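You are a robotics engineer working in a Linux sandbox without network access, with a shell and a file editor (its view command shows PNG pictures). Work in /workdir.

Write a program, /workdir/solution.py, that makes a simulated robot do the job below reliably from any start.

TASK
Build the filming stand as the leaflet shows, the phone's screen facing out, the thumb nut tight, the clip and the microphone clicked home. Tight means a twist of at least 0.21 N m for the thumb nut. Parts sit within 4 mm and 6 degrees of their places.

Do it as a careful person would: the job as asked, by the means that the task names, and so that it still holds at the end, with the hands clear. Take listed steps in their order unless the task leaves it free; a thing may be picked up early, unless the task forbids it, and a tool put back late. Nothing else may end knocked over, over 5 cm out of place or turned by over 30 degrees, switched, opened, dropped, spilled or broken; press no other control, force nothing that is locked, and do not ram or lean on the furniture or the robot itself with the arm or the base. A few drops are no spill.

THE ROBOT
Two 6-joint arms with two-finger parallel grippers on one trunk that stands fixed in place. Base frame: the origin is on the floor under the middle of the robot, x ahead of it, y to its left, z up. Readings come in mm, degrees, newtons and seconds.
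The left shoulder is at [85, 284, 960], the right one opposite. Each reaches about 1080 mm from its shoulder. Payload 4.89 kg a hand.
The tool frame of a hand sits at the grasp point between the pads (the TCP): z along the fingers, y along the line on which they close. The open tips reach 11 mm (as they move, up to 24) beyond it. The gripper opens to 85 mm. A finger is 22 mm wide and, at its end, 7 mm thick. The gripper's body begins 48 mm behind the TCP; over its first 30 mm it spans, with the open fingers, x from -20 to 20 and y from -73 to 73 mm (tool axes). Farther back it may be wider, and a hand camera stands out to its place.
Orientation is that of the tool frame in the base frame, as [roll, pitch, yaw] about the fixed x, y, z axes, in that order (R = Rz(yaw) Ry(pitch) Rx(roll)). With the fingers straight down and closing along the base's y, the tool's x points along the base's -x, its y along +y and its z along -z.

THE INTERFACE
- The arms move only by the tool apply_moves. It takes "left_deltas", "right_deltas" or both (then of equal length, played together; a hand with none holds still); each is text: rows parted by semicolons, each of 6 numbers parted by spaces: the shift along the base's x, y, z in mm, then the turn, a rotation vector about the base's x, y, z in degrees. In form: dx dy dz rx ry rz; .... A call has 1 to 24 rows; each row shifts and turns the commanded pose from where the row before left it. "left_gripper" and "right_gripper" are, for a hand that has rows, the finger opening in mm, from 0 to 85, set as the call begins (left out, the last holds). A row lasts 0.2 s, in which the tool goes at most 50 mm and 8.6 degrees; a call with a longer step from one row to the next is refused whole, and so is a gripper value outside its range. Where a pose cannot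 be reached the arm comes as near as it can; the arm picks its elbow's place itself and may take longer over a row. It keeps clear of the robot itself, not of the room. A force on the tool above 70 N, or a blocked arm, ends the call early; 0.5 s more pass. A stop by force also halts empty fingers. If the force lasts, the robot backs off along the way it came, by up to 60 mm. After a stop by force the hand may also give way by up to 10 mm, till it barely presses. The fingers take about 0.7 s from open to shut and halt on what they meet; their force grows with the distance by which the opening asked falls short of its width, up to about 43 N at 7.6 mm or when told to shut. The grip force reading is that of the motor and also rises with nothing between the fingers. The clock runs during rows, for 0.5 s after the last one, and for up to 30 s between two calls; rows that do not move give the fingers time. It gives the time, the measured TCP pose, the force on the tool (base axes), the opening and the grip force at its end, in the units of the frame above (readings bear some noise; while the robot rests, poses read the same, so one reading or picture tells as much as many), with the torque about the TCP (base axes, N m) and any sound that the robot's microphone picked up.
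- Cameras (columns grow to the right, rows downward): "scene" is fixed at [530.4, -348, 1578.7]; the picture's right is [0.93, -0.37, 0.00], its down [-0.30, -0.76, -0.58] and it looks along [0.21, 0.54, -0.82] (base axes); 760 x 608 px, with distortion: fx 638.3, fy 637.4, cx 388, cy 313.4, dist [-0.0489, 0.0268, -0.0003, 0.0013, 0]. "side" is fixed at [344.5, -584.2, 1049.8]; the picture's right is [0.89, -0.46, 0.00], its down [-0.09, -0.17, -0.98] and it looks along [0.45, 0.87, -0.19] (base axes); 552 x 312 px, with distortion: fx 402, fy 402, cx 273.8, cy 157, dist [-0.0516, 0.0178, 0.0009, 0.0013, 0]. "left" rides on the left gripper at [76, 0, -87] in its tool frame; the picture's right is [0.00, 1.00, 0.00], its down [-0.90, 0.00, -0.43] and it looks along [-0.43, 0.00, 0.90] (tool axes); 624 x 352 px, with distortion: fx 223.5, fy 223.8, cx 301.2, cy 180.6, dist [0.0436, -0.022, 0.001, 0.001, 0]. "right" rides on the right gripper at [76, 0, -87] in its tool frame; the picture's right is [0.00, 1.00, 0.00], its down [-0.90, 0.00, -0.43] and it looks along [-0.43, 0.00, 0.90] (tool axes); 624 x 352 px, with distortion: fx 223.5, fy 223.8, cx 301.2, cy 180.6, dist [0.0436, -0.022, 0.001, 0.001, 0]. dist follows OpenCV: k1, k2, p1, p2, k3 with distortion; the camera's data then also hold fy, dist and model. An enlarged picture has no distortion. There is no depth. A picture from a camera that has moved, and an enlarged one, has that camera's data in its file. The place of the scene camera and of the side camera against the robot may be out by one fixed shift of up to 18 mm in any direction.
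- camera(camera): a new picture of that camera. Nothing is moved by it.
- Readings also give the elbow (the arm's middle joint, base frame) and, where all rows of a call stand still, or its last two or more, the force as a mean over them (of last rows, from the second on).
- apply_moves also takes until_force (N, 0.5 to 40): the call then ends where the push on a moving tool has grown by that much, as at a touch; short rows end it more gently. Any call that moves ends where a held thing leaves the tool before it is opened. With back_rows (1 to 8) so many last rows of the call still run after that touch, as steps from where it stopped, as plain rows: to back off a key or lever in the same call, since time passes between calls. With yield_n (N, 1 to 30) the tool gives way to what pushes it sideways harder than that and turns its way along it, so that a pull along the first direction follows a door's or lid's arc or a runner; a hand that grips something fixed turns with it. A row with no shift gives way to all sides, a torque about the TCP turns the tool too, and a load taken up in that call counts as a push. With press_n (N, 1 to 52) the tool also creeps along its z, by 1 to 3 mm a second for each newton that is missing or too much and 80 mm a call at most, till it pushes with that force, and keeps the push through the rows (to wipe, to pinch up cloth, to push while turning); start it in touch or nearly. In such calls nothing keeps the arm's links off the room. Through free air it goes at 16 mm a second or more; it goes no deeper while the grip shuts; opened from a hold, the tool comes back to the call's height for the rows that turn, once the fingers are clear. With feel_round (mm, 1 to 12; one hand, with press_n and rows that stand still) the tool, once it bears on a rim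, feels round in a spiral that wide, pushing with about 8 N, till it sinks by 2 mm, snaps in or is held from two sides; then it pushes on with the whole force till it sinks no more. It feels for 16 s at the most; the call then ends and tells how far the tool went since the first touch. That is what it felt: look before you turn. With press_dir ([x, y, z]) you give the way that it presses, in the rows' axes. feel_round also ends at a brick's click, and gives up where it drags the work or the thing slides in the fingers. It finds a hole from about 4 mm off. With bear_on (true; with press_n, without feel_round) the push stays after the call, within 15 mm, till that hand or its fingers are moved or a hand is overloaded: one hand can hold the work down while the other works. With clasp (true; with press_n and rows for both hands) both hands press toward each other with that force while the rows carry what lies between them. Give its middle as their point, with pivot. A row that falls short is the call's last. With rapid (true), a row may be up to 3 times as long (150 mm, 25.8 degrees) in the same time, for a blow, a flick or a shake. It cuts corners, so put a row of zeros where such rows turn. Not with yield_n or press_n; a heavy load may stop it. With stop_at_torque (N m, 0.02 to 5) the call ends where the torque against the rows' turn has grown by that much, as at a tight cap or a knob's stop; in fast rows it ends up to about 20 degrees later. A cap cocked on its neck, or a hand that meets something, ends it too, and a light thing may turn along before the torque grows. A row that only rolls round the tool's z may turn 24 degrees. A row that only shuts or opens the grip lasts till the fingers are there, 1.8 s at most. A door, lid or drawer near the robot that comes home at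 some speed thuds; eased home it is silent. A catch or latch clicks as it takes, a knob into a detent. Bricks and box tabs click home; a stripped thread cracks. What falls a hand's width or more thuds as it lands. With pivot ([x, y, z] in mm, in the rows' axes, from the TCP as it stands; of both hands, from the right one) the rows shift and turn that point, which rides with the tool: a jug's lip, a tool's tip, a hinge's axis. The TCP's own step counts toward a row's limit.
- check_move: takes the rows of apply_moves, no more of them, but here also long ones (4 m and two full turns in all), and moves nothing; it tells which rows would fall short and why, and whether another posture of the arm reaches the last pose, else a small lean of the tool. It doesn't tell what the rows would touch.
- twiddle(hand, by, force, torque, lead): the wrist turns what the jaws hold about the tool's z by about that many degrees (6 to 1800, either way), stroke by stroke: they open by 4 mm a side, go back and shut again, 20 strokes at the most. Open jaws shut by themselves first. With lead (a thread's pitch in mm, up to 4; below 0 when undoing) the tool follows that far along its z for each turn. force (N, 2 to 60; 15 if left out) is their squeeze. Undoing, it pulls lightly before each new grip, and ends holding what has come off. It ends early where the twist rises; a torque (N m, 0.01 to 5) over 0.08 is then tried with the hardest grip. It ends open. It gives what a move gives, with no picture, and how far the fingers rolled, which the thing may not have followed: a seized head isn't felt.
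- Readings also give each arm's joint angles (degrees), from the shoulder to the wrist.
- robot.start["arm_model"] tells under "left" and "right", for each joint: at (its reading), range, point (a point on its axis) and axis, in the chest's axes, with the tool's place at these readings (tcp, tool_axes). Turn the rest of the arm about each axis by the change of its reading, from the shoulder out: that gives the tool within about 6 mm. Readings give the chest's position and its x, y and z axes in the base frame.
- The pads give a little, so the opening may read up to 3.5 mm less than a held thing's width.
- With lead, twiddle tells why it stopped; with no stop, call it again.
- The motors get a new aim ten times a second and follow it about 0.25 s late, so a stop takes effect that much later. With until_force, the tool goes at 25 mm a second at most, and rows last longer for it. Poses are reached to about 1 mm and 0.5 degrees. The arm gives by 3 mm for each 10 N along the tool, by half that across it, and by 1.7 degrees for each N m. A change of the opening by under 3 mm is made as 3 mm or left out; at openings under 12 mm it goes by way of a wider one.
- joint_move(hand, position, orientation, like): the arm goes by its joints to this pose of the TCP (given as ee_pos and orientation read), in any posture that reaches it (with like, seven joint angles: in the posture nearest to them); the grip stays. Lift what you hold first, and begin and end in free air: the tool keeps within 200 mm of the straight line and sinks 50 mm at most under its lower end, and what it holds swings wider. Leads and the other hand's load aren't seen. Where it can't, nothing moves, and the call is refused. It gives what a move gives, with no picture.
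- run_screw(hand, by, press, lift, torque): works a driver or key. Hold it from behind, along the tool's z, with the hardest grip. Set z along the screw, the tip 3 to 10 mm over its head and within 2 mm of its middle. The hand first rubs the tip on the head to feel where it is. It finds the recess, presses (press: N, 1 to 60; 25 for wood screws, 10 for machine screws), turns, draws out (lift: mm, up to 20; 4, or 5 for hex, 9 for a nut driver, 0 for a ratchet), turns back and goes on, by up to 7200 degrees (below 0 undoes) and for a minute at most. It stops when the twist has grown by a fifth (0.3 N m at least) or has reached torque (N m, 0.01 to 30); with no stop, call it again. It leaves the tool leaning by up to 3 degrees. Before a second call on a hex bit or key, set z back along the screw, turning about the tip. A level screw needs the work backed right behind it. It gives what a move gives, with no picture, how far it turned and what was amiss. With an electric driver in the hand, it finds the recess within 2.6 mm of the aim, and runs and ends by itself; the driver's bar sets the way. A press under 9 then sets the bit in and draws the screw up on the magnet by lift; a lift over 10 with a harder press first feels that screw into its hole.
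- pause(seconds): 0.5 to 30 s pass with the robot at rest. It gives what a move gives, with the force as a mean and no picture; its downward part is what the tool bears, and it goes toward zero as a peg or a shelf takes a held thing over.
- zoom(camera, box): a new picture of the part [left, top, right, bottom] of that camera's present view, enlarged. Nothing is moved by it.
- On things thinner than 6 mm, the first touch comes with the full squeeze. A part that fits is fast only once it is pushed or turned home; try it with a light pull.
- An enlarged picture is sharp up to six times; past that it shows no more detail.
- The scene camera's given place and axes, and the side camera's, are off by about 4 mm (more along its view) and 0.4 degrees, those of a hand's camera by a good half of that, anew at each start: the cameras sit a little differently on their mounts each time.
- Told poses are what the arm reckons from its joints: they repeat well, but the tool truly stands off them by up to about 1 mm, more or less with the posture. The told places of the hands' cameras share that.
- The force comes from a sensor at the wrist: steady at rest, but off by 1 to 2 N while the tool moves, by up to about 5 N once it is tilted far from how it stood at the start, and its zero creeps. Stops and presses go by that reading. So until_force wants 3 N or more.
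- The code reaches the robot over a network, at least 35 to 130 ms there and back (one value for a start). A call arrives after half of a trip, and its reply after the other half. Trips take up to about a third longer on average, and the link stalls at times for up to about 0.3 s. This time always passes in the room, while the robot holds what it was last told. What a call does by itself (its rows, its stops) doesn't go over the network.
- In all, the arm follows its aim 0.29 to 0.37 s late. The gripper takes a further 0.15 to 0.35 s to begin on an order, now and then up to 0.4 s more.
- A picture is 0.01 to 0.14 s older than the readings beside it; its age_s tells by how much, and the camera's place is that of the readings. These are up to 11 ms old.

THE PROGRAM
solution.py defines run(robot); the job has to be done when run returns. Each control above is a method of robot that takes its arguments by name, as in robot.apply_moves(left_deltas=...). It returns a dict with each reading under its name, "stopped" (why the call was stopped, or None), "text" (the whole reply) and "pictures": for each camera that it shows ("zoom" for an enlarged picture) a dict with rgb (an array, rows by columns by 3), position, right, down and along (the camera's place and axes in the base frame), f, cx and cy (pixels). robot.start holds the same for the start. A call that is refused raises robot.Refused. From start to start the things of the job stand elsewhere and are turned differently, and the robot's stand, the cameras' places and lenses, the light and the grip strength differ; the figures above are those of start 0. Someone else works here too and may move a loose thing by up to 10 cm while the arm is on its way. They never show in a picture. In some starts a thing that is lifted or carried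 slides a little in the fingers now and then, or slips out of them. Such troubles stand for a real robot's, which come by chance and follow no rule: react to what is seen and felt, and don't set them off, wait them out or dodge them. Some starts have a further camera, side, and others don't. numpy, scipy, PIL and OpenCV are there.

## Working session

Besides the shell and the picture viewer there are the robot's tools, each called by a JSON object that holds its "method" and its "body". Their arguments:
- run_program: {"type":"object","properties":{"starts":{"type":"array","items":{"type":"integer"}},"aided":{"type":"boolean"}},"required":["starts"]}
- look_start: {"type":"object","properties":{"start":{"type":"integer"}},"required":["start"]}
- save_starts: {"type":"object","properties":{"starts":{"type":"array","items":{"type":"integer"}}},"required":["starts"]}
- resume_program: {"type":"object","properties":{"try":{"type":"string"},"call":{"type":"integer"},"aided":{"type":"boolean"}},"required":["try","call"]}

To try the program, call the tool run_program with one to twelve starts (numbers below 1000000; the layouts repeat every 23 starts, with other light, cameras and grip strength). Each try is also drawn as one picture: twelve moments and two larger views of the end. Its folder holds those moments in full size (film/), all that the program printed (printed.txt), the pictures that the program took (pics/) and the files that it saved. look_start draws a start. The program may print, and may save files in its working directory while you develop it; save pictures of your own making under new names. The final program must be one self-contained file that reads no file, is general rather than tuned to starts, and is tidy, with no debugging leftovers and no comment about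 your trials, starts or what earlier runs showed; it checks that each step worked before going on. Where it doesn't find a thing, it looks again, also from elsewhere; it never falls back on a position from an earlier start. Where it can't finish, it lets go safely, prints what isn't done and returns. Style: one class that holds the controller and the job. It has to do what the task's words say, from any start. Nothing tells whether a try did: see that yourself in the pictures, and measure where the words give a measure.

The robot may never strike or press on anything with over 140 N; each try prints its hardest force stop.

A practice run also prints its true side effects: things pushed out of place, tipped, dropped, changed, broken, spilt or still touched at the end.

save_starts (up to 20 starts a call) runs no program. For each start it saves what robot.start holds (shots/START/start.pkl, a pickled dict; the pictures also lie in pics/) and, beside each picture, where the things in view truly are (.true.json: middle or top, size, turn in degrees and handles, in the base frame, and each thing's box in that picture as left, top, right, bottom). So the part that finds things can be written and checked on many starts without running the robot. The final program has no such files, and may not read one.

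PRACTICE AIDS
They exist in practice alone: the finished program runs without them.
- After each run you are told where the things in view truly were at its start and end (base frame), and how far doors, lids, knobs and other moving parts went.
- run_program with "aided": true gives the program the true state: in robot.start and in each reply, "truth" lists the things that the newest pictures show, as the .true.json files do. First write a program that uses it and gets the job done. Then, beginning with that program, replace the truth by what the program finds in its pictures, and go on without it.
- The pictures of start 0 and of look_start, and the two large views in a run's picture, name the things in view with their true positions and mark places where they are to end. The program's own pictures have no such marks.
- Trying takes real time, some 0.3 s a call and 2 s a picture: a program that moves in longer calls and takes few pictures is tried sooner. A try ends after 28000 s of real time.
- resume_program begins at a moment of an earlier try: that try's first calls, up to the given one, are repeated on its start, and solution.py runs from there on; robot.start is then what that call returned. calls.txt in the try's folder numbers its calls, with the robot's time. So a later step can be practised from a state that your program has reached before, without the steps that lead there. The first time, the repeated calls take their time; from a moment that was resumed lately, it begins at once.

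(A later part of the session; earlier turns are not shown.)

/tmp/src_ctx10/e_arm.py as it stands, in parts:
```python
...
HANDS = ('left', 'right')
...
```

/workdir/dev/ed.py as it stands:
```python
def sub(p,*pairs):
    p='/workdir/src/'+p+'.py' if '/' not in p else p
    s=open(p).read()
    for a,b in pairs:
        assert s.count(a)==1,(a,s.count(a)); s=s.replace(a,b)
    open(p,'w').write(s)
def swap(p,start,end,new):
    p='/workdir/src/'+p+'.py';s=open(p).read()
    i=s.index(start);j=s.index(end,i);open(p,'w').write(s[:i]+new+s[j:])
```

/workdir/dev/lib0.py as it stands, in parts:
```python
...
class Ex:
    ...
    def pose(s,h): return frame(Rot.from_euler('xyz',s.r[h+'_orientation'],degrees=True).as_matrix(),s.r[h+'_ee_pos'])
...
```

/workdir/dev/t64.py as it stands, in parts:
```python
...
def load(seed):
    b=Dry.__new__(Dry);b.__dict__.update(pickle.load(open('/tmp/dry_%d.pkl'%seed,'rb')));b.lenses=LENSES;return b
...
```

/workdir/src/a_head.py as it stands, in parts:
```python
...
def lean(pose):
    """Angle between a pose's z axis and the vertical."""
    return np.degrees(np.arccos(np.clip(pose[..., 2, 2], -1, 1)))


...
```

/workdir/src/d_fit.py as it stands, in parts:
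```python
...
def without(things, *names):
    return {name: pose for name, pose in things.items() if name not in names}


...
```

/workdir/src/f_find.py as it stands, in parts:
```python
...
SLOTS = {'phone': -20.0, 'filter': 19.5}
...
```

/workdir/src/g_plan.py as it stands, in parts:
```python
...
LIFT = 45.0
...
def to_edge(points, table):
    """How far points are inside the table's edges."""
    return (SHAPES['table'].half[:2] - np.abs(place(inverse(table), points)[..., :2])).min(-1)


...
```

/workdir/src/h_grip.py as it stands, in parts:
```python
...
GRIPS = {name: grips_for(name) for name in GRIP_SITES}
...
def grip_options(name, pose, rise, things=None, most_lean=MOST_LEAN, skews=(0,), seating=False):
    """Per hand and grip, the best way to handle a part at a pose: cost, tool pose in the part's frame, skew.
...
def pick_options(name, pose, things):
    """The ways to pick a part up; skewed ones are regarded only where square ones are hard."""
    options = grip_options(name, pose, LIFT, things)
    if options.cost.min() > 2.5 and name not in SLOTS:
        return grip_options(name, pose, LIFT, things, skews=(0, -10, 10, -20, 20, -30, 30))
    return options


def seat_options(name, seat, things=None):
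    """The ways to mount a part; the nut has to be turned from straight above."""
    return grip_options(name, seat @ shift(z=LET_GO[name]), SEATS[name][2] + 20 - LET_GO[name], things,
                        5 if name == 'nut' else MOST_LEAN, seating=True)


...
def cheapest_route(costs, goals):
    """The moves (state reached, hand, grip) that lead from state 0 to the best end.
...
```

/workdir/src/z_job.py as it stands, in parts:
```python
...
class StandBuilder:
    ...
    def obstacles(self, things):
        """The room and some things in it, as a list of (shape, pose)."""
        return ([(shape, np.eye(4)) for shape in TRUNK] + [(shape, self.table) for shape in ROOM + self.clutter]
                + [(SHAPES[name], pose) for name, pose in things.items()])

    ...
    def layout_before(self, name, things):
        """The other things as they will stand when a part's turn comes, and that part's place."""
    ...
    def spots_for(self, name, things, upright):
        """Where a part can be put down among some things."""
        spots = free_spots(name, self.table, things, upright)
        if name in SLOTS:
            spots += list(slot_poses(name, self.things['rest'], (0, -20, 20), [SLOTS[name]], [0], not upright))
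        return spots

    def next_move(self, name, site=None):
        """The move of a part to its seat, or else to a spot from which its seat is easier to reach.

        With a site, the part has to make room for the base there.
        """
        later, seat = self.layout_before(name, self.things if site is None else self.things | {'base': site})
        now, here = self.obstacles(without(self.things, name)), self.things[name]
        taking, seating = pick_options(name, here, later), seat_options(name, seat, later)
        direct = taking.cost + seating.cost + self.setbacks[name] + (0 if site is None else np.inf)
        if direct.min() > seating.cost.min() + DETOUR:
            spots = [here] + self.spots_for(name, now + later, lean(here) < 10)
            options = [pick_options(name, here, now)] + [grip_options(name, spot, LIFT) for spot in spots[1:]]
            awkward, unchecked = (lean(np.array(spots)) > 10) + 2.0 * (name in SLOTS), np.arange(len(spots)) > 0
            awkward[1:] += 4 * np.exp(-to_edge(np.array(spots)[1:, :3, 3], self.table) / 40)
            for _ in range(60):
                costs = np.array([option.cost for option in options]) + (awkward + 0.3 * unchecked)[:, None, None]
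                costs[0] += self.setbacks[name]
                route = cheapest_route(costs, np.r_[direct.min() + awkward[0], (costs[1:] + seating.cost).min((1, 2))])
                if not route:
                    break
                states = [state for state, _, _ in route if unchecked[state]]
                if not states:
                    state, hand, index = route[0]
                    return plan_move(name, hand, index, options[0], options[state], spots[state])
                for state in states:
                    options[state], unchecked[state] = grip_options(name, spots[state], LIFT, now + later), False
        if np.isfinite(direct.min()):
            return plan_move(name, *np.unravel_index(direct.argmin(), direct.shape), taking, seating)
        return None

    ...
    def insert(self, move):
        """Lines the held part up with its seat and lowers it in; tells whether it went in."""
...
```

```bash
cd /workdir && cat src/g_plan.py src/h_grip.py
```

```text
# ---------------------------------------------------------------- keeping clear

def fixtures(*limits):
    return [obstacle(rounded_box(wall(*box))[None]) for box in limits]


TRUNK = fixtures(((-110, 210), (-550, 550), (0, 800)), ((-70, 130), (-80, 80), (800, 1900)))
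# In the table's frame: its top, the walls behind and beside it, and room for door fittings.
ROOM = fixtures(((-700, 700), (-370, 400), (-700, 0)), ((-2000, 2000), (360, 900), (-700, 2000)),
                ((-1300, -686), (-2500, 900), (-700, 2000)), ((-1300, -620), (-2500, -480), (100, 420)))
UNSURVEYED = fixtures(((-700, 700), (-355, 400), (0, 150)), ((-700, 700), (-60, 400), (0, 280)))
LINK_MARGIN, LEAST_MARGIN, SHOULDER_MARGIN = 12.0, 4.0, 50.0
LIFT = 45.0
LINK_COUNT = sum(map(len, LINK_BALLS))
# About how far the tool goes for a degree of each joint.
LEVERS = np.array([14, 14, 9, 5, 4, 1.5])


def arm_gap(hand, joints, tool_balls, things, margin=LINK_MARGIN):
    """Least gap, per posture, between an arm, its links grown by a margin, and the things or its own upper links."""
    centres, radii = arm_balls(hand, joints, tool_balls)
    upper, outer = len(LINK_BALLS[0]) + len(LINK_BALLS[1]) - 4, np.r_[LINK_COUNT - 2, LINK_COUNT - 1, -1]
    own = (np.linalg.norm(centres[..., outer, None, :] - centres[..., None, :upper, :], axis=-1)
           - radii[outer, None] - radii[:upper] - SHOULDER_MARGIN * (np.arange(upper) < 3)).min((-1, -2))
    return np.minimum.reduce([
        own, clearance(centres[..., :LINK_COUNT, :], radii[:LINK_COUNT] + margin, things),
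        clearance(centres[..., LINK_COUNT:, :], radii[LINK_COUNT:], things)])


def crowding(hand, joints, things):
    """Cost of postures in which an arm's links come near the things."""
    return 2 * np.exp((LINK_MARGIN + 1 - clearance(*arm_balls(hand, joints, np.zeros((0, 4))), things)) / 4)


def arm_obstacle(hand, joints, margin=15.0):
    """An arm in one or more postures as a thing to keep clear of."""
    coarse = np.array([[0, -42, -25, 38], [0, 42, -25, 38], [0, -35, -70, 38], [0, 35, -70, 38], [75, 0, -96, 32]])
    centres, radii = arm_balls(hand, np.atleast_2d(joints), coarse)
    radii = np.tile(radii + margin, len(centres))[:, None]
    return obstacle(np.c_[centres.reshape(-1, 3), np.tile(radii, 4)]), np.eye(4)


def strain(joints):
    """Cost of postures near the ends of the arm's range."""
    slack = np.minimum((joints - JOINT_RANGE[0]) / [20, 20, 25, 20, 30, 30],
                       (JOINT_RANGE[1] - joints) / [20, 20, 6, 20, 30, 30])
    return np.nan_to_num(((1 - slack).clip(0) ** 2 + 3 * (1 - 2.5 * slack).clip(0) ** 2).sum(-1), nan=np.inf)


def stretch(joints):
    """Cost of postures that leave too little reach to make up for a part that sits askew in the fingers."""
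    spare = 212 * (np.cos(np.radians(JOINT_RANGE[0, 2])) - np.cos(np.radians(joints[..., 2])))
    return np.nan_to_num(10 * (1 - spare / 32).clip(0) ** 2)


def subdivide(hand, postures, step=12.0):
    """Postures along straight lines in joint space, the tool moving about a step (mm) between them."""
    path = [postures[0]]
    for start, end in zip(postures, postures[1:]):
        length = strides(tool_pose(hand, np.linspace(start, end, 6))[:, :3, 3]).sum()
        path += list(np.linspace(start, end, int((length + 3 * np.abs(end - start).max()) / step) + 2)[1:])


def raised(hand, joints, tool_balls, height, inward):
    """The posture with the tool lifted till all of it is over a height, and drawn toward the arm."""
    tool = tool_pose(hand, joints)
    rise = max(0.0, height - (place(tool, tool_balls[:, :3])[:, 2] - tool_balls[:, 3]).min())
    way = unit(place(SIDE[hand], ARM_FOOT)[:2] - tool[:2, 3])
    pulls = np.arange(inward, inward + 300, 15.0)
    postures = joints_for(hand, shift(*(pulls * way[:, None]), rise) @ tool)
    postures = postures[~np.isnan(postures[:, 0])]
    return postures[0] if len(postures) else joints


def join_routes(leaving, coming, free):
    """Grows random branches on some routes from a start and some from a goal till two of them meet; or gives None."""
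    chance, (start, *_), (goal, *_) = np.random.default_rng(0), leaving[0], coming[0]

    def nearest(routes, posture):
        return routes[np.linalg.norm((np.array([route[-1] for route in routes]) - posture) * LEVERS, axis=1).argmin()]

    for attempt in range(2000):
        routes = coming if attempt % 2 else leaving
        aim = start + chance.random(6) * (goal - start) + chance.normal(0, min(10 + attempt / 20, 40), 6)
        route, stride = nearest(routes, aim), chance.choice((15, 50, 200))
        way = aim.clip(JOINT_RANGE[0] + 1, JOINT_RANGE[1] - 1) - route[-1]
        posture = route[-1] + way * min(1, stride / np.linalg.norm(way * LEVERS))
        if free([route[-1], posture]):
            routes.append([*route, posture])
            first, last = nearest(leaving, posture), nearest(coming, posture)
            if free([first[-1], last[-1]]):
                return first + last[::-1]
    return None


def cut_corners(route, free):
    """A route without the postures that it can do without."""
    if len(route) < 2:
        return route
    reached = next((i for i in range(len(route) - 1, 1, -1) if free([route[0], route[i]])), 1)
    return [route[0], *cut_corners(route[reached:], free)]


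def plan_route(hand, start, goal, tool_balls, things, height, margin=15.0):
    """A few postures that lead from start to goal clear of the things, if possible over a height; or None."""
    ends = np.array([start, goal])
    end_gaps, end_places = arm_gap(hand, ends, tool_balls, things), tool_pose(hand, ends)[:, :3, 3]

    def free(postures):
        path = subdivide(hand, postures)
        from_ends = (np.linalg.norm(tool_pose(hand, path)[:, None, :3, 3] - end_places, axis=-1)
                     + 3 * np.abs(path[:, None] - ends).max(-1))
        needed = (end_gaps - 1 + from_ends / 24).min(1).clip(None, margin)
        return (arm_gap(hand, path, tool_balls, things) >= needed).all()

    if strides(end_places)[0] < 120 and free([start, goal]):
        return [start, goal]
    lifts = list(product((0, 70, 140, 230), (0, 100, 220)))
    vias = [[raised(hand, end, tool_balls, height + more, inward) for more, inward in lifts] for end in ends]
    for first, last in zip(*vias):
        if free([start, first, last, goal]):
            return [start, first, last, goal]
    route = join_routes(*([[end]] + [[end, via] for via in some if free([end, via])] for end, some in zip(ends, vias)),
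                        free)
    return route and cut_corners(route, free)


def to_edge(points, table):
    """How far points are inside the table's edges."""
    return (SHAPES['table'].half[:2] - np.abs(place(inverse(table), points)[..., :2])).min(-1)


def carrying_risk(points, table, things):
    """Per set of a part's points, how unsafe it is there: it may graze the table, fall off it, or fall among things."""
    height = (points[..., 2].min(1) - TABLE_HEIGHT).clip(0)
    below = points.mean(1) * [1, 1, 0] + [0, 0, TABLE_HEIGHT + 10]
    room, scatter = clearance(below[:, None], 0.0, things, 200.0).clip(0), 25 + 0.4 * height
    return (0.5 + (LIFT - height).clip(0) / 10 + 10 * np.exp(-to_edge(below, table).clip(-30) / scatter)
            + height / 150 * (1 + 2 * np.exp(-room / scatter)))


def safer_route(hand, route, tool_balls, things, risk, margin=25.0):
    """A route bent, by trial and error, to where some risk (a function of the tool's poses) adds up to the least."""
    ends = np.array([route[0], route[-1]])
    end_gaps, end_places = arm_gap(hand, ends, tool_balls, things), tool_pose(hand, ends)[:, :3, 3]

    def rate(postures, limit=np.inf):
        path = subdivide(hand, postures)
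        tools = tool_pose(hand, path)
        costs = risk(tools) + strain(path)
        cost = (strides(tools[:, :3, 3]) + 2 * strides(path)) @ (costs[1:] + costs[:-1]) / 2
        if cost > limit:
            return cost, np.inf
        from_ends = np.linalg.norm(tools[:, None, :3, 3] - end_places, axis=-1)
        needed = (end_gaps + 0.15 * from_ends).min(1).clip(None, margin)
        lack = (needed - 1 - arm_gap(hand, path, tool_balls, things)).clip(0)
        return cost + 20 * lack.sum(), lack.max()

    route = np.insert(route, range(1, len(route)), np.add(route[1:], route[:-1]) / 2, axis=0)
    chance = np.random.default_rng(0)
    for size in np.geomspace(1, 0.15, 40 * len(route)):
        first = chance.integers(1, len(route) - 1)
        piece = route[first - 1:first + chance.integers(2, 4)]
        cost, lack = rate(piece)
        for _ in range(6):
            straight = np.linspace(piece[0], piece[-1], len(piece))[1:-1]
            tools = tool_pose(hand, piece[1:-1] + size * chance.normal(0, 0.4) * (piece[-1] - piece[0]))
            tools[:, :3, 3] = tool_pose(hand, piece[1:-1] + size * chance.random() * (straight - piece[1:-1]))[:, :3, 3]
            trial = np.vstack([piece[0], joints_for(hand, shift(*size * chance.normal(0, 50, 3)) @ tools), piece[-1]])
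            if np.isfinite(trial).all():
                new_cost, new_lack = rate(trial, cost)
                if new_cost < cost and new_lack <= lack:
                    piece[:], cost, lack = trial, new_cost, new_lack
    return route


def thin_out(poses, pace):
    """Leaves so many of a dense list of poses that the tool goes by pace (mm) a row; starts and ends gently."""
    steps = np.array([pose_step(start, end) for start, end in zip(poses, poses[1:])])
    rows = np.maximum(np.linalg.norm(steps[:, :3], axis=1) / pace, np.linalg.norm(steps[:, 3:], axis=1) / 7.5)
    done = np.cumsum(rows)
    rows *= 1 + np.exp(-done) + np.exp(done - done[-1])
    done = np.r_[0, np.cumsum(rows + 1e-6)]
    places = np.interp(np.linspace(0, done[-1], int(done[-1]) + 2)[1:], done, np.arange(len(done)))
    index = places.astype(int).clip(None, len(steps) - 1)
    return [apply_step(poses[i], steps[i] * (at - i)) for i, at in zip(index, places)]


def past_balls(points, eye, centres, radii):
    """Which points no ball hides from the eye."""
    outside = np.linalg.norm(centres - eye, axis=1) > radii
    centres, radii = centres[outside], radii[outside]
    rays, lengths = unit(points - eye), np.linalg.norm(points - eye, axis=1)
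    along = (rays @ (centres - eye).T).clip(0, lengths[:, None])
    return (np.linalg.norm(eye + along[..., None] * rays[:, None] - centres, axis=-1) > radii).all(1)


def viewpoints(hand, target, distances, elevations):
    """Postures in which the hand's camera looks at a point, and the camera's poses."""
    far, high, around, roll = np.array(
        list(product(distances, elevations, range(0, 360, 15), (0, 45, -45, 90, -90, 180))), float).T
    cameras = (shift(*target) @ turn('z', around) @ turn('x', -90 - high) @ shift(z=-far)
               @ turn('z', roll) @ turn('x', -8))
    joints = joints_for(hand, cameras @ inverse(HAND_CAMERA))
    valid = ~np.isnan(joints[:, 0])
    return joints[valid], cameras[valid]


def both_sides(eyes, target):
    """Some eyes and those opposite them, from where a target shows much the same outline."""
    return [target + (eye - target) * [side, side, 1] for eye in eyes for side in (1, -1)]


def parking_postures(hand):
    """Postures with the tool hanging down beside or before the shoulder."""
    x, y, z = np.array(list(product((200, 300, 400, 500), (-150, -300, -450, -600, -750), (1050, 1170, 1290))), float).T
    joints = joints_for(hand, SIDE[hand] @ shift(x, y, z) @ DOWN @ SIDE[hand])
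    return joints[~np.isnan(joints[:, 0])]


# ---------------------------------------------------------------- choosing grips

# The leaflet's steps: what each part goes on, its place there and how deep the two engage.
SEATS = {
    'bank': ('base', shift(0, -36, 16), 17.5), 'pole': ('base', shift(0, 30, 16), 55),
    'bar': ('pole', shift(0, -24.6, 119.9), 24), 'nut': ('bar', shift(0, 24.6, 11.9), 13),
    'cradle': ('bar', shift(0, -23.4, 11.9), 16), 'phone': ('cradle', shift(0, 0, 23.4), 24),
    'clip': ('cradle', shift(0, 4, 94.5), 14), 'light': ('bar', shift(114, 25.2, 11.9), 16),
    'battery': ('light', shift(0, 14.1, 21.1), 23), 'filter': ('light', shift(0, -20.1, 21.1), 52),
    'mic': ('bar', shift(-114, 24.6, 11.9), 22), 'foam': ('mic', shift(0, 0, 54), 30)}
# How far over its place a part leaves the fingers: the nut rests on its thread, the filter slides home.
LET_GO = dict.fromkeys(SEATS, 0.0) | {'nut': 7.4, 'filter': 7.0}
# Where parts are gripped: point, closing axis, width, how far the fingertips go past the point, cost.
GRIP_SITES = {
    'base': [((0, 30, 52), 'y', 14.7, 14, 0)],
    'bank': [((0, 0, 44), 'y', 21.7, 12, 0), ((22, 0, 44), 'y', 21.7, 12, 0.3), ((-22, 0, 44), 'y', 21.7, 12, 0.3),
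             ((0, 0, 30), 'z', 60, 9, 1), ((28, 0, 30), 'z', 60, 7, 1.5), ((-28, 0, 30), 'z', 60, 7, 1.5)],
    'pole': [((0, 0, 100), 'y', 24, 10, 0), ((0, 0, 100), 'x', 31.9, 10, 0.1),
             ((0, 0, 30), 'y', 31.7, 10, 0.5), ((0, 0, 30), 'x', 39.7, 10, 0.5)],
    'bar': [((0, -5, 6), 'x', 32, 4.5, 0), ((32, 24.6, 6), 'y', 29.7, 4.5, 0.5), ((-32, 24.6, 6), 'y', 29.7, 4.5, 0.5),
            ((60, 24.6, 6), 'z', 11.9, 9, 2), ((-60, 24.6, 6), 'z', 11.9, 9, 2)],
    'nut': [((0, 0, 11), 'y', 31.7, 6, 0), ((0, 0, 8.5), 'z', 17, 6, 1)],
    'cradle': [((0, 9.5, 80), 'y', 7.7, 10, 0), ((0, 9.5, 70), 'x', 31.5, 3, 0.6), ((0, 0, 9), 'x', 40, 6, 1.5),
               ((42, 0, 20), 'y', 16.8, 6, 1.5), ((-42, 0, 20), 'y', 16.8, 6, 1.5)],
    'phone': [((31, 0, 54), 'y', 7.4, 12, 0), ((-31, 0, 54), 'y', 7.4, 12, 0), ((0, 0, 35.3), 'z', 70.7, 3.2, 1)],
    'clip': [((0, 3, 8), 'x', 27.8, 5.5, 0), ((0, 0, 7), 'y', 26.9, 5, 0.3), ((0, 5.5, 7.8), 'z', 15.6, 5, 1)],
    'light': [((0, -8.55, 60), 'y', 18.4, 10, 0), ((0, -0.7, 9), 'x', 50, 6, 1), ((0, -7, 58), 'x', 71.7, 0, 1),
              ((0, -0.7, 8), 'y', 44, 6, 1.5)],
    'battery': [((0, 3, 44), 'x', 38, 11, 0), ((0, 0, 40), 'x', 38, 8, 0.2), ((0, 0, 40), 'y', 19.6, 10, 0.2),
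                ((0, 0, 16), 'x', 38, 8, 1), ((0, 0, 27.8), 'z', 55.7, 7, 1)],
    'filter': [((0, 0, 55), 'y', 2.7, 8, 0), ((0, 0, 42), 'x', 64.2, 1.3, 1)],
    'mic': [((0, 0, 42), 'y', 18, 9, 0), ((0, 0, 25), 'y', 18, 9, 1)],
    'foam': [((0, 0, 20), 'y', 36, 8, 0)]}
JAW_AXES = {'x': turn('z', 90), 'y': np.eye(4), 'z': turn('x', 90)}
# Openings with which soft parts are held.
SOFT_GRIPS = {'foam': 32.0}
MOST_LEAN = 92.0
SHOVE_OPENING = 14.0


def gripped_shape(name, closing):
    """The model of a part between fingers that close along a direction of it."""
    corners = SHAPES[name].corners
    return model(corners - 0.08 * np.outer(corners @ closing, closing)) if name in SOFT_GRIPS else SHAPES[name]


def opening_for(width, skew=0.0):
    return min(width + 16 + 0.7 * abs(skew), 85.0)


def grips_for(name):
    """All tool poses, in a part's frame, in which the open hand fits round it."""
    shape, rows = SHAPES[name], []
    for point, axis, width, depth, cost in GRIP_SITES[name]:
        balls = hand_balls(opening_for(width))
        for angle, flip in product(range(-180, 180, 15), (0, 180)):
            slant = np.radians(abs((angle + 45) % 90 - 45))
            past = (depth - 11 * np.sin(slant)) / np.cos(slant)
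            pose = (shift(*point) @ JAW_AXES[axis] @ turn('y', angle) @ DOWN @ turn('z', flip)
                    @ shift(z=past - tip_reach(width)))
            corners = place(inverse(pose), shape.corners)
            back = np.clip(tip_reach(width) - corners[:, 2].min(), 20, 55) + 25
            approach = pose @ shift(z=-np.linspace(0, back, 8))
            if clearance(place(approach, balls[:, :3]), balls[:, 3], [(shape, np.eye(4))]).min() > 1.5:
                rows.append((pose, width, back, cost + 0.5 * np.sin(slant), np.vstack([balls, hand_balls(width)])))
    return SimpleNamespace(**dict(zip(('pose', 'width', 'back', 'cost', 'balls'), map(np.array, zip(*rows)))))


def twins(name):
    """The turns about its own axis that leave a part as it is."""
    return turn('z', np.arange(0, 360, PERIODS[name] or 15))


def part_balls(name):
    """Balls along the edges of a part."""
    points = SHAPES[name].point
    return np.c_[points[spread_out(points, 40)], np.full(40, 3.0)]


GRIPS = {name: grips_for(name) for name in GRIP_SITES}
PART_BALLS = {name: part_balls(name) for name in GRIP_SITES}


def key_poses(tools, back, rise):
    """The grip's pose twice, then poses on the way back and on the way up; even ones are gripping."""
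    return np.stack([tools, tools, shift(z=rise / 2) @ tools, tools @ shift(z=-back / 2),
                     shift(z=rise) @ tools, tools @ shift(z=-back)], -3)


def standing(things):
    """Those things that reach up from the table, as against the table and what is below it."""
    return [(shape, pose) for shape, pose in things if place(pose, shape.middle)[2] > TABLE_HEIGHT]


def grip_options(name, pose, rise, things=None, most_lean=MOST_LEAN, skews=(0,), seating=False):
    """Per hand and grip, the best way to handle a part at a pose: cost, tool pose in the part's frame, skew.

    A skewed hand leans sideways and tips the part into line as it closes.
    Without things, only the arm's range and the table top are regarded.
    """
    grips, count = GRIPS[name], len(twins(name))
    square = np.tile(twins(name)[:, None] @ grips.pose, (len(skews), 1, 1, 1))
    skews = np.repeat(skews, count)
    local = square @ (shift(z=12) @ turn('x', skews) @ shift(z=-12))[:, None]
    tools = pose @ local
    leaning, sloping = 180 - lean(tools), np.abs(square[..., :3, 1] @ pose[2, :3])
    way, index = np.nonzero((leaning < most_lean) & (sloping < 0.3))
    tools, balls = tools[way, index], grips.balls[index]
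    lowest = ((balls[..., :3] * tools[:, None, 2, :3]).sum(-1) - balls[..., 3]).min(1) + tools[:, 2, 3]
    way, index, tools = (array[lowest > TABLE_HEIGHT - 0.3] for array in (way, index, tools))
    basic = grips.cost[index] + 0.6 * (leaning[way, index] / 45) ** 2 + 3 * sloping[way, index] + (skews[way] / 12) ** 2
    poses = key_poses(tools, grips.back[index], rise)
    costs = np.full((2, *local.shape[:2]), np.inf)
    for h, hand in enumerate(HANDS):
        joints = joints_for(hand, poses if things else poses[:, 3:])
        total = basic + (strain(joints) + seating * stretch(joints)).max(1)
        for width, skew in product(np.unique(grips.width), np.unique(skews)) if things else ():
            some = np.isfinite(total) & (grips.width[index] == width) & (skews[way] == skew)
            shut, wide = hand_balls(width), hand_balls(opening_for(width, skew))
            gaps = np.minimum(arm_gap(hand, joints[some, ::2], shut, standing(things), LEAST_MARGIN),
                              arm_gap(hand, joints[some, 1::2], wide, standing(things), LEAST_MARGIN)).min(1)
            gripping = arm_gap(hand, joints[some, 1], wide, [*things, (SHAPES[name], pose)], LEAST_MARGIN)
            total[some] += np.where((gaps > 1) & (gripping > 0.5), 2 * np.exp((1 - gaps) / 3), np.inf)
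            total[some] += crowding(hand, joints[some], things).max(1)
        costs[h, way, index] = total
    best = costs.argmin(1)
    return SimpleNamespace(cost=costs.min(1), grip=local[best, np.arange(len(grips.pose))], skew=skews[best])


def pick_options(name, pose, things):
    """The ways to pick a part up; skewed ones are regarded only where square ones are hard."""
    options = grip_options(name, pose, LIFT, things)
    if options.cost.min() > 2.5 and name not in SLOTS:
        return grip_options(name, pose, LIFT, things, skews=(0, -10, 10, -20, 20, -30, 30))
    return options


def seat_options(name, seat, things=None):
    """The ways to mount a part; the nut has to be turned from straight above."""
    return grip_options(name, seat @ shift(z=LET_GO[name]), SEATS[name][2] + 20 - LET_GO[name], things,
                        5 if name == 'nut' else MOST_LEAN, seating=True)


def plan_move(name, hand, index, taking, leaving, spot=None):
    """A move of a part, by one hand and grip, to a spot on the table or else to its seat."""
    width = GRIPS[name].width[index]
    return SimpleNamespace(
        name=name, hand=HANDS[hand], index=index, width=width, opening=opening_for(width, taking.skew[hand, index]),
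        back=GRIPS[name].back[index], take=taking.grip[hand, index], leave=leaving.grip[hand, index], spot=spot,
        outdated=False)


def pressing_pose(name, pose, grip):
    """The pose of the shut hand, turned as for a grip, whose fingertips rest on top of a part."""
    middle, boxes = np.array(GRIP_SITES[name][0][0][:2]), SHAPES[name].boxes
    top = (boxes[:, 2] + boxes[:, 5])[(np.abs(boxes[:, :2] - middle) < boxes[:, 3:5] + 5).all(1)].max()
    rotation, balls = (pose @ grip)[:3, :3], hand_balls(0)
    tips = balls[balls[:, 2] > 15]
    undersides = tips[:, :3] @ rotation.T - tips[:, 3:] * [0, 0, 1]
    lowest = undersides[undersides[:, 2] < undersides[:, 2].min() + 1].mean(0)
    return frame(rotation, place(pose, np.r_[middle, top]) - lowest)


def room_at(poses, points, table, things):
    """Per pose, how far some points of a part are from the table's edges and from what stands on it."""
    points = place(poses, points)
    return np.minimum(to_edge(points, table).min(1), clearance(points, 0.0, standing(things), 40.0))


def free_spots(name, table, things, upright, count=120):
    """Poses in which a part can be put down on the table with room round it."""
    chance, spots = np.random.default_rng(0), []
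    for resting in RESTING[name]:
        if lean(resting) < 10 or not upright:
            middle = place(resting, SHAPES[name].middle) * [1, 1, 0]
            x, y, yaw = chance.uniform((-600, -320, 0), (400, 100, 360), (15 * count, 3)).T
            poses = table @ shift(x, y) @ turn('z', yaw) @ shift(*-middle) @ resting
            spots += list(poses[room_at(poses, PART_BALLS[name][:, :3], table, things) > 30][:count])
    return spots


def shove_ways(name, pose, table, things):
    """Shifts that take a part over the table to where it has more room and is easier to grip; best first."""
    around, length = np.array(list(product(range(0, 360, 15), (40, 80, 130, 190)))).T
    ways = turn('z', around)[:, :3, 0] * length[:, None]
    tracks = shift(*(np.linspace(0, 1, 12)[:, None, None] * ways).T) @ pose
    room = room_at(tracks.reshape(-1, 4, 4), PART_BALLS[name][:, :3], table, things).reshape(len(ways), -1)
    free = room.min(1) > min(room[0, 0], 8) - 1
    ways, ends, room, length = ways[free], tracks[free, -1], room[free], length[free]
    far = np.linalg.norm(ends[:, None, :2, 3] - [place(SIDE[hand], ARM_FOOT)[:2] for hand in HANDS], axis=-1).min(1)
    grips = [np.isfinite(grip_options(name, end, LIFT, things).cost).sum() for end in ends]
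    costs = (far - 750).clip(0) / 50 - room[:, -1] / 10 - room.mean(1) / 20 + length / 100 - 3 * np.log1p(grips)
    return ways[np.argsort(costs)]


def shoving_poses(name, pose, toward):
    """Tool poses in which the fingertips, coming along a direction, are about to touch a part."""
    shape, balls = SHAPES[name], hand_balls(SHOVE_OPENING)
    leaning, around, roll = np.array(list(product((3, 15, 30, 45, 60), range(0, 360, 30), range(0, 360, 45)))).T
    tools = turn('z', around) @ turn('y', leaning) @ turn('z', roll) @ DOWN
    tips = balls[balls[:, 2] > 5]
    centres, heights = place(tools, tips[:, :3]), place(pose, shape.corners)[:, 2]
    lowest = (centres[..., 2] - tips[:, 3]).min(1)
    origins = place(pose, shape.middle) - place(tools, [(0, 0, 21)])[:, 0]
    origins[:, 2] = heights.min() + min(4, np.ptp(heights) / 6) - lowest
    backs = origins[:, None] - np.arange(150, -1, -3)[:, None] * toward
    touching = clearance(backs[:, :, None] + centres[:, None], tips[:, 3], [(shape, pose)], 7.0) < 6
    return (shift(*backs[np.arange(len(backs)), touching.argmax(1)].T) @ tools)[touching.any(1)]


def plan_shove(name, pose, way, starts, things):
    """The hand, and its poses over the start and at the start, that best move a part by a shift; or None."""
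    balls, plans = hand_balls(SHOVE_OPENING), []
    poses = np.stack([starts @ shift(z=-50), starts, starts @ shift(z=-25),
                      *(shift(*share * way) @ starts for share in (0.25, 0.5, 0.75, 1))], 1)
    for hand in HANDS:
        joints = joints_for(hand, poses)
        index = np.flatnonzero(np.isfinite(joints).all((1, 2)))
        gaps = np.minimum(arm_gap(hand, joints[index], balls, standing(things)).min(1),
                          arm_gap(hand, joints[index, :3], balls, [*things, (SHAPES[name], pose)]).min(1) + 2)
        costs = strain(joints[index]).max(1) + (180 - lean(starts[index])) / 25 + 2 * np.exp(-gaps / 4)
        plans += [(cost, hand, *poses[i, :2]) for cost, i, gap in zip(costs, index, gaps) if gap > 2]
    return min(plans, key=lambda plan: plan[0])[1:] if plans else None


def shove_plans(name, pose, table, things):
    """Yields ways to move a part with the fingertips: the shift, whether they press on its top, the hand and poses."""
    on_top = shoving_poses(name, pose, np.array([0, 0, -1]))
    for way in shove_ways(name, pose, table, things):
        for pressing in False, True:
            plan = plan_shove(name, pose, way, on_top if pressing else shoving_poses(name, pose, unit(way)), things)
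            if plan:
                yield way, pressing, *plan


def base_sites(base, table, fixed, loose):
    """Poses for the base near the one it has: the effort of each move, and the loose parts in its way."""
    steps = np.r_[-200:-49:20, -40:41:10, 60:201:20]
    x, y, yaw = np.array(list(product(steps, steps, (0, -12, 12, -25, 25, -50, 50, -90, 90, 180))), float).T
    sites = shift(x, y) @ base @ turn('z', yaw)
    efforts = np.hypot(x, y) / 60 + np.abs(yaw) / 50 + 2 * ((np.hypot(x, y) > 45) | (np.abs(yaw) > 25))
    plate = mesh(np.linspace(-72, 72, 9), np.linspace(-55, 55, 7), 8)
    free = room_at(sites, plate, table, fixed) > 17
    sites, efforts, names = sites[free], efforts[free], np.array(list(loose))
    blocked = np.array([room_at(sites, plate, table, [(SHAPES[name], loose[name])]) < 17 for name in names]).T
    efforts += 2.5 * blocked.sum(1)
    return [(sites[i], efforts[i], names[blocked[i]].tolist()) for i in np.argsort(efforts)]


def joint_points(name, pose, target, height=60):
    """Points on the lower end of a part, both where it is and where it is going."""
    points = PART_BALLS[name][:, :3]
    return place(np.array([pose, target]), points[points[:, 2] < height]).reshape(-1, 3)


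def cheapest_route(costs, goals):
    """The moves (state reached, hand, grip) that lead from state 0 to the best end.

    costs: per state, hand and grip; goals: per state, the cost of ending there.
    """
    flat, values, moves = costs.reshape(len(costs), -1), [goals], []
    for _ in range(3):
        arriving = flat + values[-1][:, None]
        leaving = flat + arriving.min(0) + 2.5
        moves.append((leaving.argmin(1), arriving.argmin(0)))
        values.append(np.minimum(leaving.min(1), goals))
    route, state = [], 0
    for (grip, target), value in zip(moves[::-1], values[::-1]):
        if value[state] < goals[state]:
            route.append((target[grip[state]], *np.unravel_index(grip[state], costs.shape[1:])))
            state = route[-1][0]
    return route
```

```bash
cd /workdir && cat dev/synth.py dev/t63.py dev/t65.py; ls /tmp/dry_*.pkl
```

```text
# kinematic dry run on synthetic layouts: python synth.py first last
from vis import *
import traceback
RANGES=dict(base=(-180,-85,-230,-50),bar=(-335,-260,-205,-100),rest=(10,140,-260,-120),leaflet=(-220,-40,38,115),bank=(-160,190,-310,20),cradle=(-100,160,-90,65),
 battery=(-600,50,-295,75),foam=(-570,-50,-300,15),nut=(-370,185,-312,55),clip=(-440,25,-325,50),mic=(-595,-200,-320,50),light=(-615,-380,-270,78),pole=(-600,-150,-245,40))
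LENSES=load_state('030_start46/state_bank*').lenses
TEMPL=sorted(glob.glob('/workdir/dev/w2_*.pkl'))
def safer_route(hand,route,*a): return route
def layout(seed):
    rng=np.random.default_rng(seed);d=pickle.load(open(TEMPL[rng.integers(len(TEMPL))],'rb'));old=d['things'];tb=d['table']
    clut=[(s,tb) for s in d['clutter']]
    while True:
        T={'leaflet':old['leaflet']}
        for n in ('base','bar','rest','cradle','bank','light','pole','battery','foam','mic','nut','clip'):
            for k in range(200):
                x0,x1,y0,y1=RANGES[n];x,y=rng.uniform(x0,x1),rng.uniform(y0,y1)
                yaw={'bar':90+180*rng.integers(2)+rng.normal(0,9),'rest':rng.normal(5,13)}.get(n,rng.uniform(0,360))
                P=tb@shift(x,y)@turn('z',yaw)
                if n=='mic': P=P@shift(-42)@RESTING['mic'][1]
                pts=place(P,SHAPES[n].point[::3])
                if to_edge(pts,tb).min()>15 and clearance(pts,0.0,[(SHAPES[m],p) for m,p in T.items()]+clut,60.)>19: T[n]=P;break
            else: break
        else: break
    for n in SLOTS: T[n]=T['rest']@inverse(old['rest'])@old[n]
    if rng.random()<.5: T['phone']=flipped('phone',T['phone'],'z')
    d['things']=T;return d,rng
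class Dry(StandBuilder):
    def __init__(s,d,rng):
        s.robot=SimpleNamespace(start={'pictures':LENSES},Refused=RuntimeError);StandBuilder.__init__(s,s.robot)
        s.table,s.things,s.clutter,s.rng,s.log=d['table'],d['things'],d['clutter'],rng,[]
        s.reading={'text':'','stopped':None};s.T={};s.J={}
        for h,y in zip(HANDS,(420,-420)):
            s.set(h,shift(450,y,1200)@DOWN);s.reading[h+'_width']=85.;s.reading[h+'_wrist_force']=np.zeros(3)
    def set(s,h,P):
        j=joints_for(h,P)
        if np.isnan(j[0]): s.log.append('!unreach');return
        s.T[h],s.J[h]=P,j
    def tool(s,h): return s.T[h]
    def joints(s,h): return s.J[h]
    def rows(s,h,steps,**o):
        for st in steps: s.set(h,apply_step(s.T[h],np.array(st,float)))
    def follow(s,h,poses,**o):
        if poses: s.set(h,poses[-1])
    def call(s,*a,**k): pass
    def grip(s,h,o): s.reading[h+'_width']=s.mv.width if o==0 else o
    def get_bearings(s): pass
    def noise(s,n,a,b):
        P=shift(*s.things[n][:3,3]);s.move_along(n,P@shift(*s.rng.normal(0,a,2))@turn('z',s.rng.normal(0,b))@inverse(P))
    def locate(s,h,n):
        if n not in SLOTS: s.noise(n,.7,.5)
        return True
    def gauge(s,target,host=None):
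        if not hasattr(s.held,'g'): s.held.g=1;s.held.grip=s.held.grip@shift(s.rng.normal(0,.6),0,s.rng.normal(0,.6))@turn('y',s.rng.normal(0,.7))
        return True
    def tighten(s,h): s.noise('bar',.2,.8);return True
    def press(s,*a): s.clicked=True
    def offset(s,n): s.things[n]=s.seat_of(n);s.noise(n,.3,.5);return np.zeros(6)
    def look_for(s,n,around=None):
        s.log.append('!look '+n);raise RuntimeError('lost '+n)
    def shove(s,n): s.log.append('!SHOVE '+n);raise RuntimeError('shove '+n)
    def make_room(s,n): r=StandBuilder.make_room(s,n);s.log.append('room %s %s'%(n,r));return r
    def carry(s,m):
        s.mv=m;r=StandBuilder.carry(s,m)
        if not r: s.log.append('!fail %s %s#%d'%(m.name,m.hand[0],m.index))
        elif m.spot is not None: s.log.append('>'+m.name)
        if m.name=='base' and r: s.noise('base',1,.6)
        return r
for _n in ('reach','come_over','can_leave','pick_up','put_down'):
    def _w(n):
        def f(s,*a):
            r=getattr(StandBuilder,n)(s,*a)
            if not r: s.log.append('!'+n)
            return r
        setattr(Dry,n,f)
    _w(_n)
if __name__=='__main__':
    for seed in (range(int(sys.argv[1]),int(sys.argv[2])) if sys.argv[1]!='l' else map(int,sys.argv[2:])):
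        t=time.time();b=Dry(*layout(seed))
        try: b.build();res='ok'
        except RuntimeError as e: res='FAILED %s'%e
        except Exception: res='CRASH '+traceback.format_exc()[-400:]
        print(seed,'%.0fs'%(time.time()-t),'%.0f %.0f'%tuple(b.table[:2,3]),res,'|',' '.join(b.log)[:300],flush=True)
import sys
src=open('synth.py').read().split("if __name__")[0];exec(src)
class Stop(Exception): pass
def reach(s,h,pose):
    J=dict(s.J);T=dict(s.T)
    r=StandBuilder.reach(s,h,pose)
    if not r:
        pickle.dump(dict({k:v for k,v in s.__dict__.items() if k not in('robot','lenses')},goal=(h,pose),J0=J,T0=T),open('/tmp/dry_%d.pkl'%seed,'wb'));s.held=None;raise Stop
    return r
Dry.reach=reach
def shove(s,n):
    pickle.dump(dict({k:v for k,v in s.__dict__.items() if k not in('robot','lenses')},goal=n),open('/tmp/dry_%d.pkl'%seed,'wb'));raise Stop
Dry.shove=shove
for seed in map(int,sys.argv[1:]):
    b=Dry(*layout(seed))
    try: b.build()
    except Stop: print(seed,'dumped')
exec(open('t64.py').read().split("if __name__=='__main__':\n  for")[0])
for seed in map(int,sys.argv[1:]):
    b=load(seed);n=b.goal;here=b.things[n];later,seat=b.layout_before(n,b.things)
    print(seed,n,'here',here[:3,3],(inverse(b.table)@here)[:2,3],'axis',here[:3,2],'base',b.things['base'][:2,3],'%.0f'%heading(b.things['base']))
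    f=lambda o:(np.isfinite(o.cost).sum(1),o.cost.min().round(1))
    print('  seat',f(seat_options(n,seat,later)),'take',f(pick_options(n,here,later)),'take room only',f(pick_options(n,here,b.obstacles({}))),'free',f(grip_options(n,here,LIFT)))
    print('  near',[(m,int(clearance(place(here,PART_BALLS[n][:,:3]),0.0,[(SHAPES[m],p)],200.))) for m,p in b.things.items() if m!=n and np.linalg.norm(p[:2,3]-here[:2,3])<200])
    t=time.time();p=next(shove_plans(n,here,b.table,b.obstacles(without(b.things,n))),None);print('  shove',p and p[:3],'%.0fs'%(time.time()-t))
/tmp/dry_103.pkl
/tmp/dry_107.pkl
/tmp/dry_122.pkl
/tmp/dry_123.pkl
/tmp/dry_126.pkl
/tmp/dry_18.pkl
/tmp/dry_23.pkl
/tmp/dry_4.pkl
```

```bash
cd /workdir/dev && cat t64.py | head -20; cat > t66.py <<'EOF'
exec(open('t64.py').read().split("if __name__=='__main__':\n  for")[0])
b=load(123);name=n=b.goal;self=b
later, seat = self.layout_before(name, self.things)
now, here = self.obstacles(without(self.things, name)), self.things[name]
taking, seating = pick_options(name, here, later), seat_options(name, seat, later)
np.set_printoptions(precision=1,suppress=True,linewidth=200)
print('here',here[:3,3],here[:3,2],'seat',seat[:3,3])
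G=GRIPS[name]
def show(t,o):
    for h in range(2):
        print(t,HANDS[h],[(int(i),round(float(o.cost[h,i]),1),int(np.degrees(np.arccos(np.clip(-G.pose[i][2,2],-1,1)))),int(G.pose[i][2,3])) for i in np.flatnonzero(np.isfinite(o.cost[h]))])
show('take',taking);show('seat',seating)
spots=self.spots_for(name, now + later, lean(here) < 10)
print(len(spots),(lean(np.array(spots))<10).sum())
show('takenow',pick_options(name,here,now))
print('setb',self.setbacks[name].max())
print(self.next_move(name))
EOF
OMP_NUM_THREADS=1 python t66.py
```

```text
import sys
src=open('synth.py').read().split("if __name__")[0];exec(src)
def load(seed):
    b=Dry.__new__(Dry);b.__dict__.update(pickle.load(open('/tmp/dry_%d.pkl'%seed,'rb')));b.lenses=LENSES;return b
def who(b,h,j,balls):
    names=['trunk']*len(TRUNK)+['room%d'%i for i in range(len(ROOM))]+['clutter']*len(b.clutter)+list(b.things)+['arm']
    c,r=arm_balls(h,j,balls);o=[]
    for n,t in zip(names,b.surroundings(h)):
        l,g=clearance(c[:LINK_COUNT],r[:LINK_COUNT],[t]),clearance(c[LINK_COUNT:],r[LINK_COUNT:],[t])
        if min(l-12,g)<15: o.append('%s link %.0f tool %.0f'%(n,l,g))
    return o
if __name__=='__main__':
  for seed in map(int,sys.argv[1:]):
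    b=load(seed);h,pose=b.goal;balls=b.tool_balls(h);g=joints_for(h,pose)
    print(seed,b.held.name,h,'base',b.things['base'][:2,3],'%.0f'%heading(b.things['base']),'from',b.T[h][:3,3],b.J[h].round(),'to',pose[:3,3],g.round(),'other',b.T[OTHER[h]][:3,3])
    print('  start',who(b,h,b.J[h],balls),'goal',who(b,h,g,balls))
    for m in (15,6):
        t=time.time();r=plan_route(h,b.J[h],g,balls,b.surroundings(h),TABLE_HEIGHT+165,m);print('   margin',m,r is not None,'%.1fs'%(time.time()-t))
    r=plan_route(h,b.J[h],g,balls,b.surroundings(h),TABLE_HEIGHT+165)
    if r: print(len(r),tool_pose(h,np.array(r))[:,:3,3].round(), arm_gap(h,subdivide(h,r),balls,b.surroundings(h)).round())
here [648.1 292.4 754.7] [ 0.4  0.9 -0.1] seat [886.2 153.2 887.8]
take left [(5, 1.5, 150, 24), (6, 0.9, 135, 26), (7, 0.9, 135, 26), (8, 0.5, 119, 31), (9, 0.5, 119, 31), (10, 0.2, 105, 37), (11, 0.2, 105, 37), (12, 0.0, 90, 42), (13, 0.0, 90, 42), (14, 0.3, 75, 46), (15, 0.3, 75, 46), (34, 0.3, 74, 46), (35, 0.3, 74, 46), (36, 0.0, 89, 42), (37, 0.0, 89, 42), (38, 0.2, 105, 37), (39, 0.2, 105, 37), (40, 0.5, 119, 31), (41, 0.5, 119, 31), (42, 0.9, 135, 26), (43, 0.9, 135, 26), (44, 1.5, 150, 24), (53, 2.5, 150, 7), (54, 1.9, 135, 9), (55, 1.9, 135, 9), (56, 1.5, 119, 14), (57, 1.5, 119, 14), (58, 1.2, 105, 20), (59, 1.2, 105, 20), (60, 1.0, 90, 25), (61, 1.0, 90, 25), (62, 1.3, 75, 29), (63, 1.3, 75, 29), (82, 1.3, 74, 29), (83, 1.3, 74, 29), (84, 1.0, 89, 25), (85, 1.0, 89, 25), (86, 1.2, 105, 20), (87, 1.2, 105, 20), (88, 1.5, 119, 14), (89, 1.5, 119, 14), (90, 1.9, 135, 9), (91, 1.9, 135, 9), (92, 2.5, 150, 7)]
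take right [(5, 3.1, 150, 24), (44, 3.1, 150, 24), (53, 3.9, 150, 7), (54, 3.6, 135, 9), (55, 3.8, 135, 9), (90, 3.8, 135, 9), (91, 3.6, 135, 9), (92, 3.9, 150, 7)]
seat left [(16, 2.0, 59, 52), (17, 2.0, 59, 52), (18, 1.1, 45, 57), (19, 1.1, 45, 57), (20, 0.6, 30, 59), (21, 0.6, 30, 59), (22, 0.2, 14, 59), (23, 0.2, 14, 59), (26, 0.2, 14, 59), (27, 0.2, 14, 59), (28, 0.6, 29, 59), (29, 0.6, 29, 59), (30, 1.1, 44, 57), (31, 1.1, 44, 57), (32, 2.0, 59, 52), (33, 2.0, 59, 52), (64, 3.2, 59, 35), (65, 3.2, 59, 35), (66, 2.3, 45, 40), (67, 2.3, 45, 40), (68, 1.9, 30, 42), (69, 1.9, 30, 42), (70, 1.6, 14, 42), (71, 1.6, 14, 42), (72, 11.8, 0, 40), (73, 11.8, 0, 40), (74, 1.6, 14, 42), (75, 1.6, 14, 42), (76, 1.9, 29, 42), (77, 1.9, 29, 42), (78, 2.3, 44, 40), (79, 2.3, 44, 40), (80, 3.2, 59, 35), (81, 3.2, 59, 35)]
seat right [(14, 1.9, 75, 46), (15, 7.7, 75, 46), (16, 1.4, 59, 52), (17, 1.5, 59, 52), (18, 1.0, 45, 57), (19, 1.0, 45, 57), (20, 5.3, 30, 59), (21, 6.5, 30, 59), (28, 6.5, 29, 59), (29, 5.3, 29, 59), (30, 1.0, 44, 57), (31, 1.0, 44, 57), (32, 1.5, 59, 52), (33, 1.4, 59, 52), (34, 7.7, 74, 46), (35, 1.9, 74, 46), (62, 3.6, 75, 29), (64, 2.7, 59, 35), (65, 2.9, 59, 35), (66, 2.3, 45, 40), (67, 2.3, 45, 40), (68, 5.7, 30, 42), (69, 6.0, 30, 42), (76, 6.0, 29, 42), (77, 5.7, 29, 42), (78, 2.3, 44, 40), (79, 2.3, 44, 40), (80, 2.9, 59, 35), (81, 2.7, 59, 35), (83, 3.6, 74, 29)]
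360 120
takenow left [(5, 1.5, 150, 24), (6, 0.9, 135, 26), (7, 0.9, 135, 26), (8, 0.5, 119, 31), (9, 0.5, 119, 31), (10, 0.2, 105, 37), (11, 0.2, 105, 37), (12, 0.0, 90, 42), (13, 0.0, 90, 42), (14, 0.3, 75, 46), (15, 0.3, 75, 46), (34, 0.3, 74, 46), (35, 0.3, 74, 46), (36, 0.0, 89, 42), (37, 0.0, 89, 42), (38, 0.2, 105, 37), (39, 0.2, 105, 37), (40, 0.5, 119, 31), (41, 0.5, 119, 31), (42, 0.9, 135, 26), (43, 0.9, 135, 26), (44, 1.5, 150, 24), (53, 2.5, 150, 7), (54, 1.9, 135, 9), (55, 1.9, 135, 9), (56, 1.5, 119, 14), (57, 1.5, 119, 14), (58, 1.2, 105, 20), (59, 1.2, 105, 20), (60, 1.0, 90, 25), (61, 1.0, 90, 25), (62, 1.3, 75, 29), (63, 1.3, 75, 29), (82, 1.3, 74, 29), (83, 1.3, 74, 29), (84, 1.0, 89, 25), (85, 1.0, 89, 25), (86, 1.2, 105, 20), (87, 1.2, 105, 20), (88, 1.5, 119, 14), (89, 1.5, 119, 14), (90, 1.9, 135, 9), (91, 1.9, 135, 9), (92, 2.5, 150, 7)]
takenow right [(5, 3.1, 150, 24), (44, 3.1, 150, 24), (53, 3.9, 150, 7), (54, 3.6, 135, 9), (55, 3.8, 135, 9), (90, 3.8, 135, 9), (91, 3.6, 135, 9), (92, 3.9, 150, 7)]
setb 0.0
None
```

```bash
cd /workdir/dev && cat >> t66.py <<'EOF'
direct = taking.cost + seating.cost + self.setbacks[name]
spots = [here] + self.spots_for(name, now + later, lean(here) < 10)
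options = [pick_options(name, here, now)] + [grip_options(name, spot, LIFT) for spot in spots[1:]]
awkward, unchecked = (lean(np.array(spots)) > 10) + 2.0 * (name in SLOTS), np.arange(len(spots)) > 0
awkward[1:] += 4 * np.exp(-to_edge(np.array(spots)[1:, :3, 3], self.table) / 40)
print('base',self.things['base'][:3,3], 'table',self.table[:3,3])
for it in range(200):
    costs = np.array([option.cost for option in options]) + (awkward + 0.3 * unchecked)[:, None, None]
    route = cheapest_route(costs, np.r_[direct.min() + awkward[0], (costs[1:] + seating.cost).min((1, 2))])
    if not route: print('no route',it);break
    states = [state for state, _, _ in route if unchecked[state]]
    print(it,[(int(s),int(h),int(i),spots[s][:2,3].round().tolist(),int(lean(spots[s]))) for s,h,i in route])
    if not states: break
    for state in states:
        options[state], unchecked[state] = grip_options(name, spots[state], LIFT, now + later), False
EOF
OMP_NUM_THREADS=1 python t66.py | tail -n +9 | cut -c1-200 | (head -20; echo; tail -8)
```

```text
setb 0.0
None
base [769.7 138.9 740. ] table [960. -36. 740.]
0 [(91, 0, 34, [764.0, 381.0], 0)]
1 [(60, 0, 34, [771.0, 427.0], 0)]
2 [(113, 0, 34, [742.0, 379.0], 0)]
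3 [(38, 0, 15, [803.0, 387.0], 0)]
4 [(58, 0, 34, [743.0, 490.0], 0)]
5 [(95, 0, 15, [724.0, 412.0], 0)]
6 [(30, 0, 34, [753.0, 255.0], 0)]
7 [(111, 0, 34, [819.0, 445.0], 0)]
8 [(46, 0, 34, [811.0, 451.0], 0)]
9 [(98, 0, 34, [737.0, 257.0], 0)]
10 [(105, 0, 34, [776.0, 480.0], 0)]
11 [(29, 0, 34, [800.0, 505.0], 0)]
12 [(12, 0, 15, [703.0, 228.0], 0)]
13 [(56, 0, 34, [709.0, 540.0], 0)]
14 [(102, 0, 34, [979.0, 398.0], 0)]
15 [(50, 0, 34, [840.0, 490.0], 0)]
16 [(4, 0, 15, [818.0, 264.0], 0)]
```

```bash
cd /workdir/dev && OMP_NUM_THREADS=1 python t66.py > /tmp/o66.txt; wc -l /tmp/o66.txt; tail -n +28 /tmp/o66.txt | cut -c1-200 | awk 'NR%6==0' | head -30; tail -3 /tmp/o66.txt
```

```text
79 /tmp/o66.txt
21 [(9, 0, 15, [782.0, -30.0], 0)]
27 [(83, 0, 34, [783.0, -28.0], 0)]
33 [(25, 0, 34, [749.0, 2.0], 0)]
39 [(82, 0, 34, [803.0, 6.0], 0)]
45 [(79, 0, 34, [871.0, 489.0], 0)]
51 [(117, 0, 34, [763.0, 555.0], 0)]
57 [(20, 0, 34, [826.0, 25.0], 0)]
63 [(89, 0, 34, [856.0, -40.0], 0)]
65 [(34, 0, 15, [677.0, 41.0], 0)]
66 [(40, 0, 15, [670.0, 490.0], 0)]
67 [(40, 0, 34, [670.0, 490.0], 0)]
```

```bash
cd /workdir && python - <<'EOF'
import sys; sys.path.insert(0,'dev')
from ed import *
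sub('z_job',("""            for _ in range(60):
                costs = np.array([option.cost""","""            while True:
                costs = np.array([option.cost"""))
EOF
cd dev && (OMP_NUM_THREADS=1 timeout 560 python synth.py l 123 4 200 201 > /tmp/s1.txt 2>&1 & OMP_NUM_THREADS=1 timeout 560 python synth.py l 103 107 202 203 > /tmp/s2.txt 2>&1; wait; cat /tmp/s1.txt /tmp/s2.txt)
```

```text
123 134s 960 -36 ok | >nut >battery >mic
4 118s 954 -54 FAILED shove mic | >base >nut room mic False !SHOVE mic
200 81s 960 -36 ok | >nut >cradle
201 87s 960 -42 ok | >nut >battery >mic
103 128s 960 -36 ok | >base >battery
107 113s 960 -42 ok | >base >battery
202 90s 1008 -42 ok | >base >cradle >clip
203 76s 960 -42 ok | >mic
```

```bash
cd /workdir && grep -n "while True" src/z_job.py && cd dev && OMP_NUM_THREADS=1 timeout 280 python t63.py 4 && OMP_NUM_THREADS=1 timeout 250 python t65.py 4
```

```text
475:            while True:
4 dumped
4 mic here [1009.78  489.39  754.71] [-543.39   55.78] axis [-0.8   0.6  -0.08] base [858.44  77.73] 33
  seat (array([48, 48]), np.float64(0.1)) take (array([0, 0]), np.float64(inf)) take room only (array([0, 0]), np.float64(inf)) free (array([32,  0]), np.float64(0.2))
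  near [('foam', 24)]
  shove (array([-20.  ,  34.64,   0.  ]), True, 'left') 1s
```

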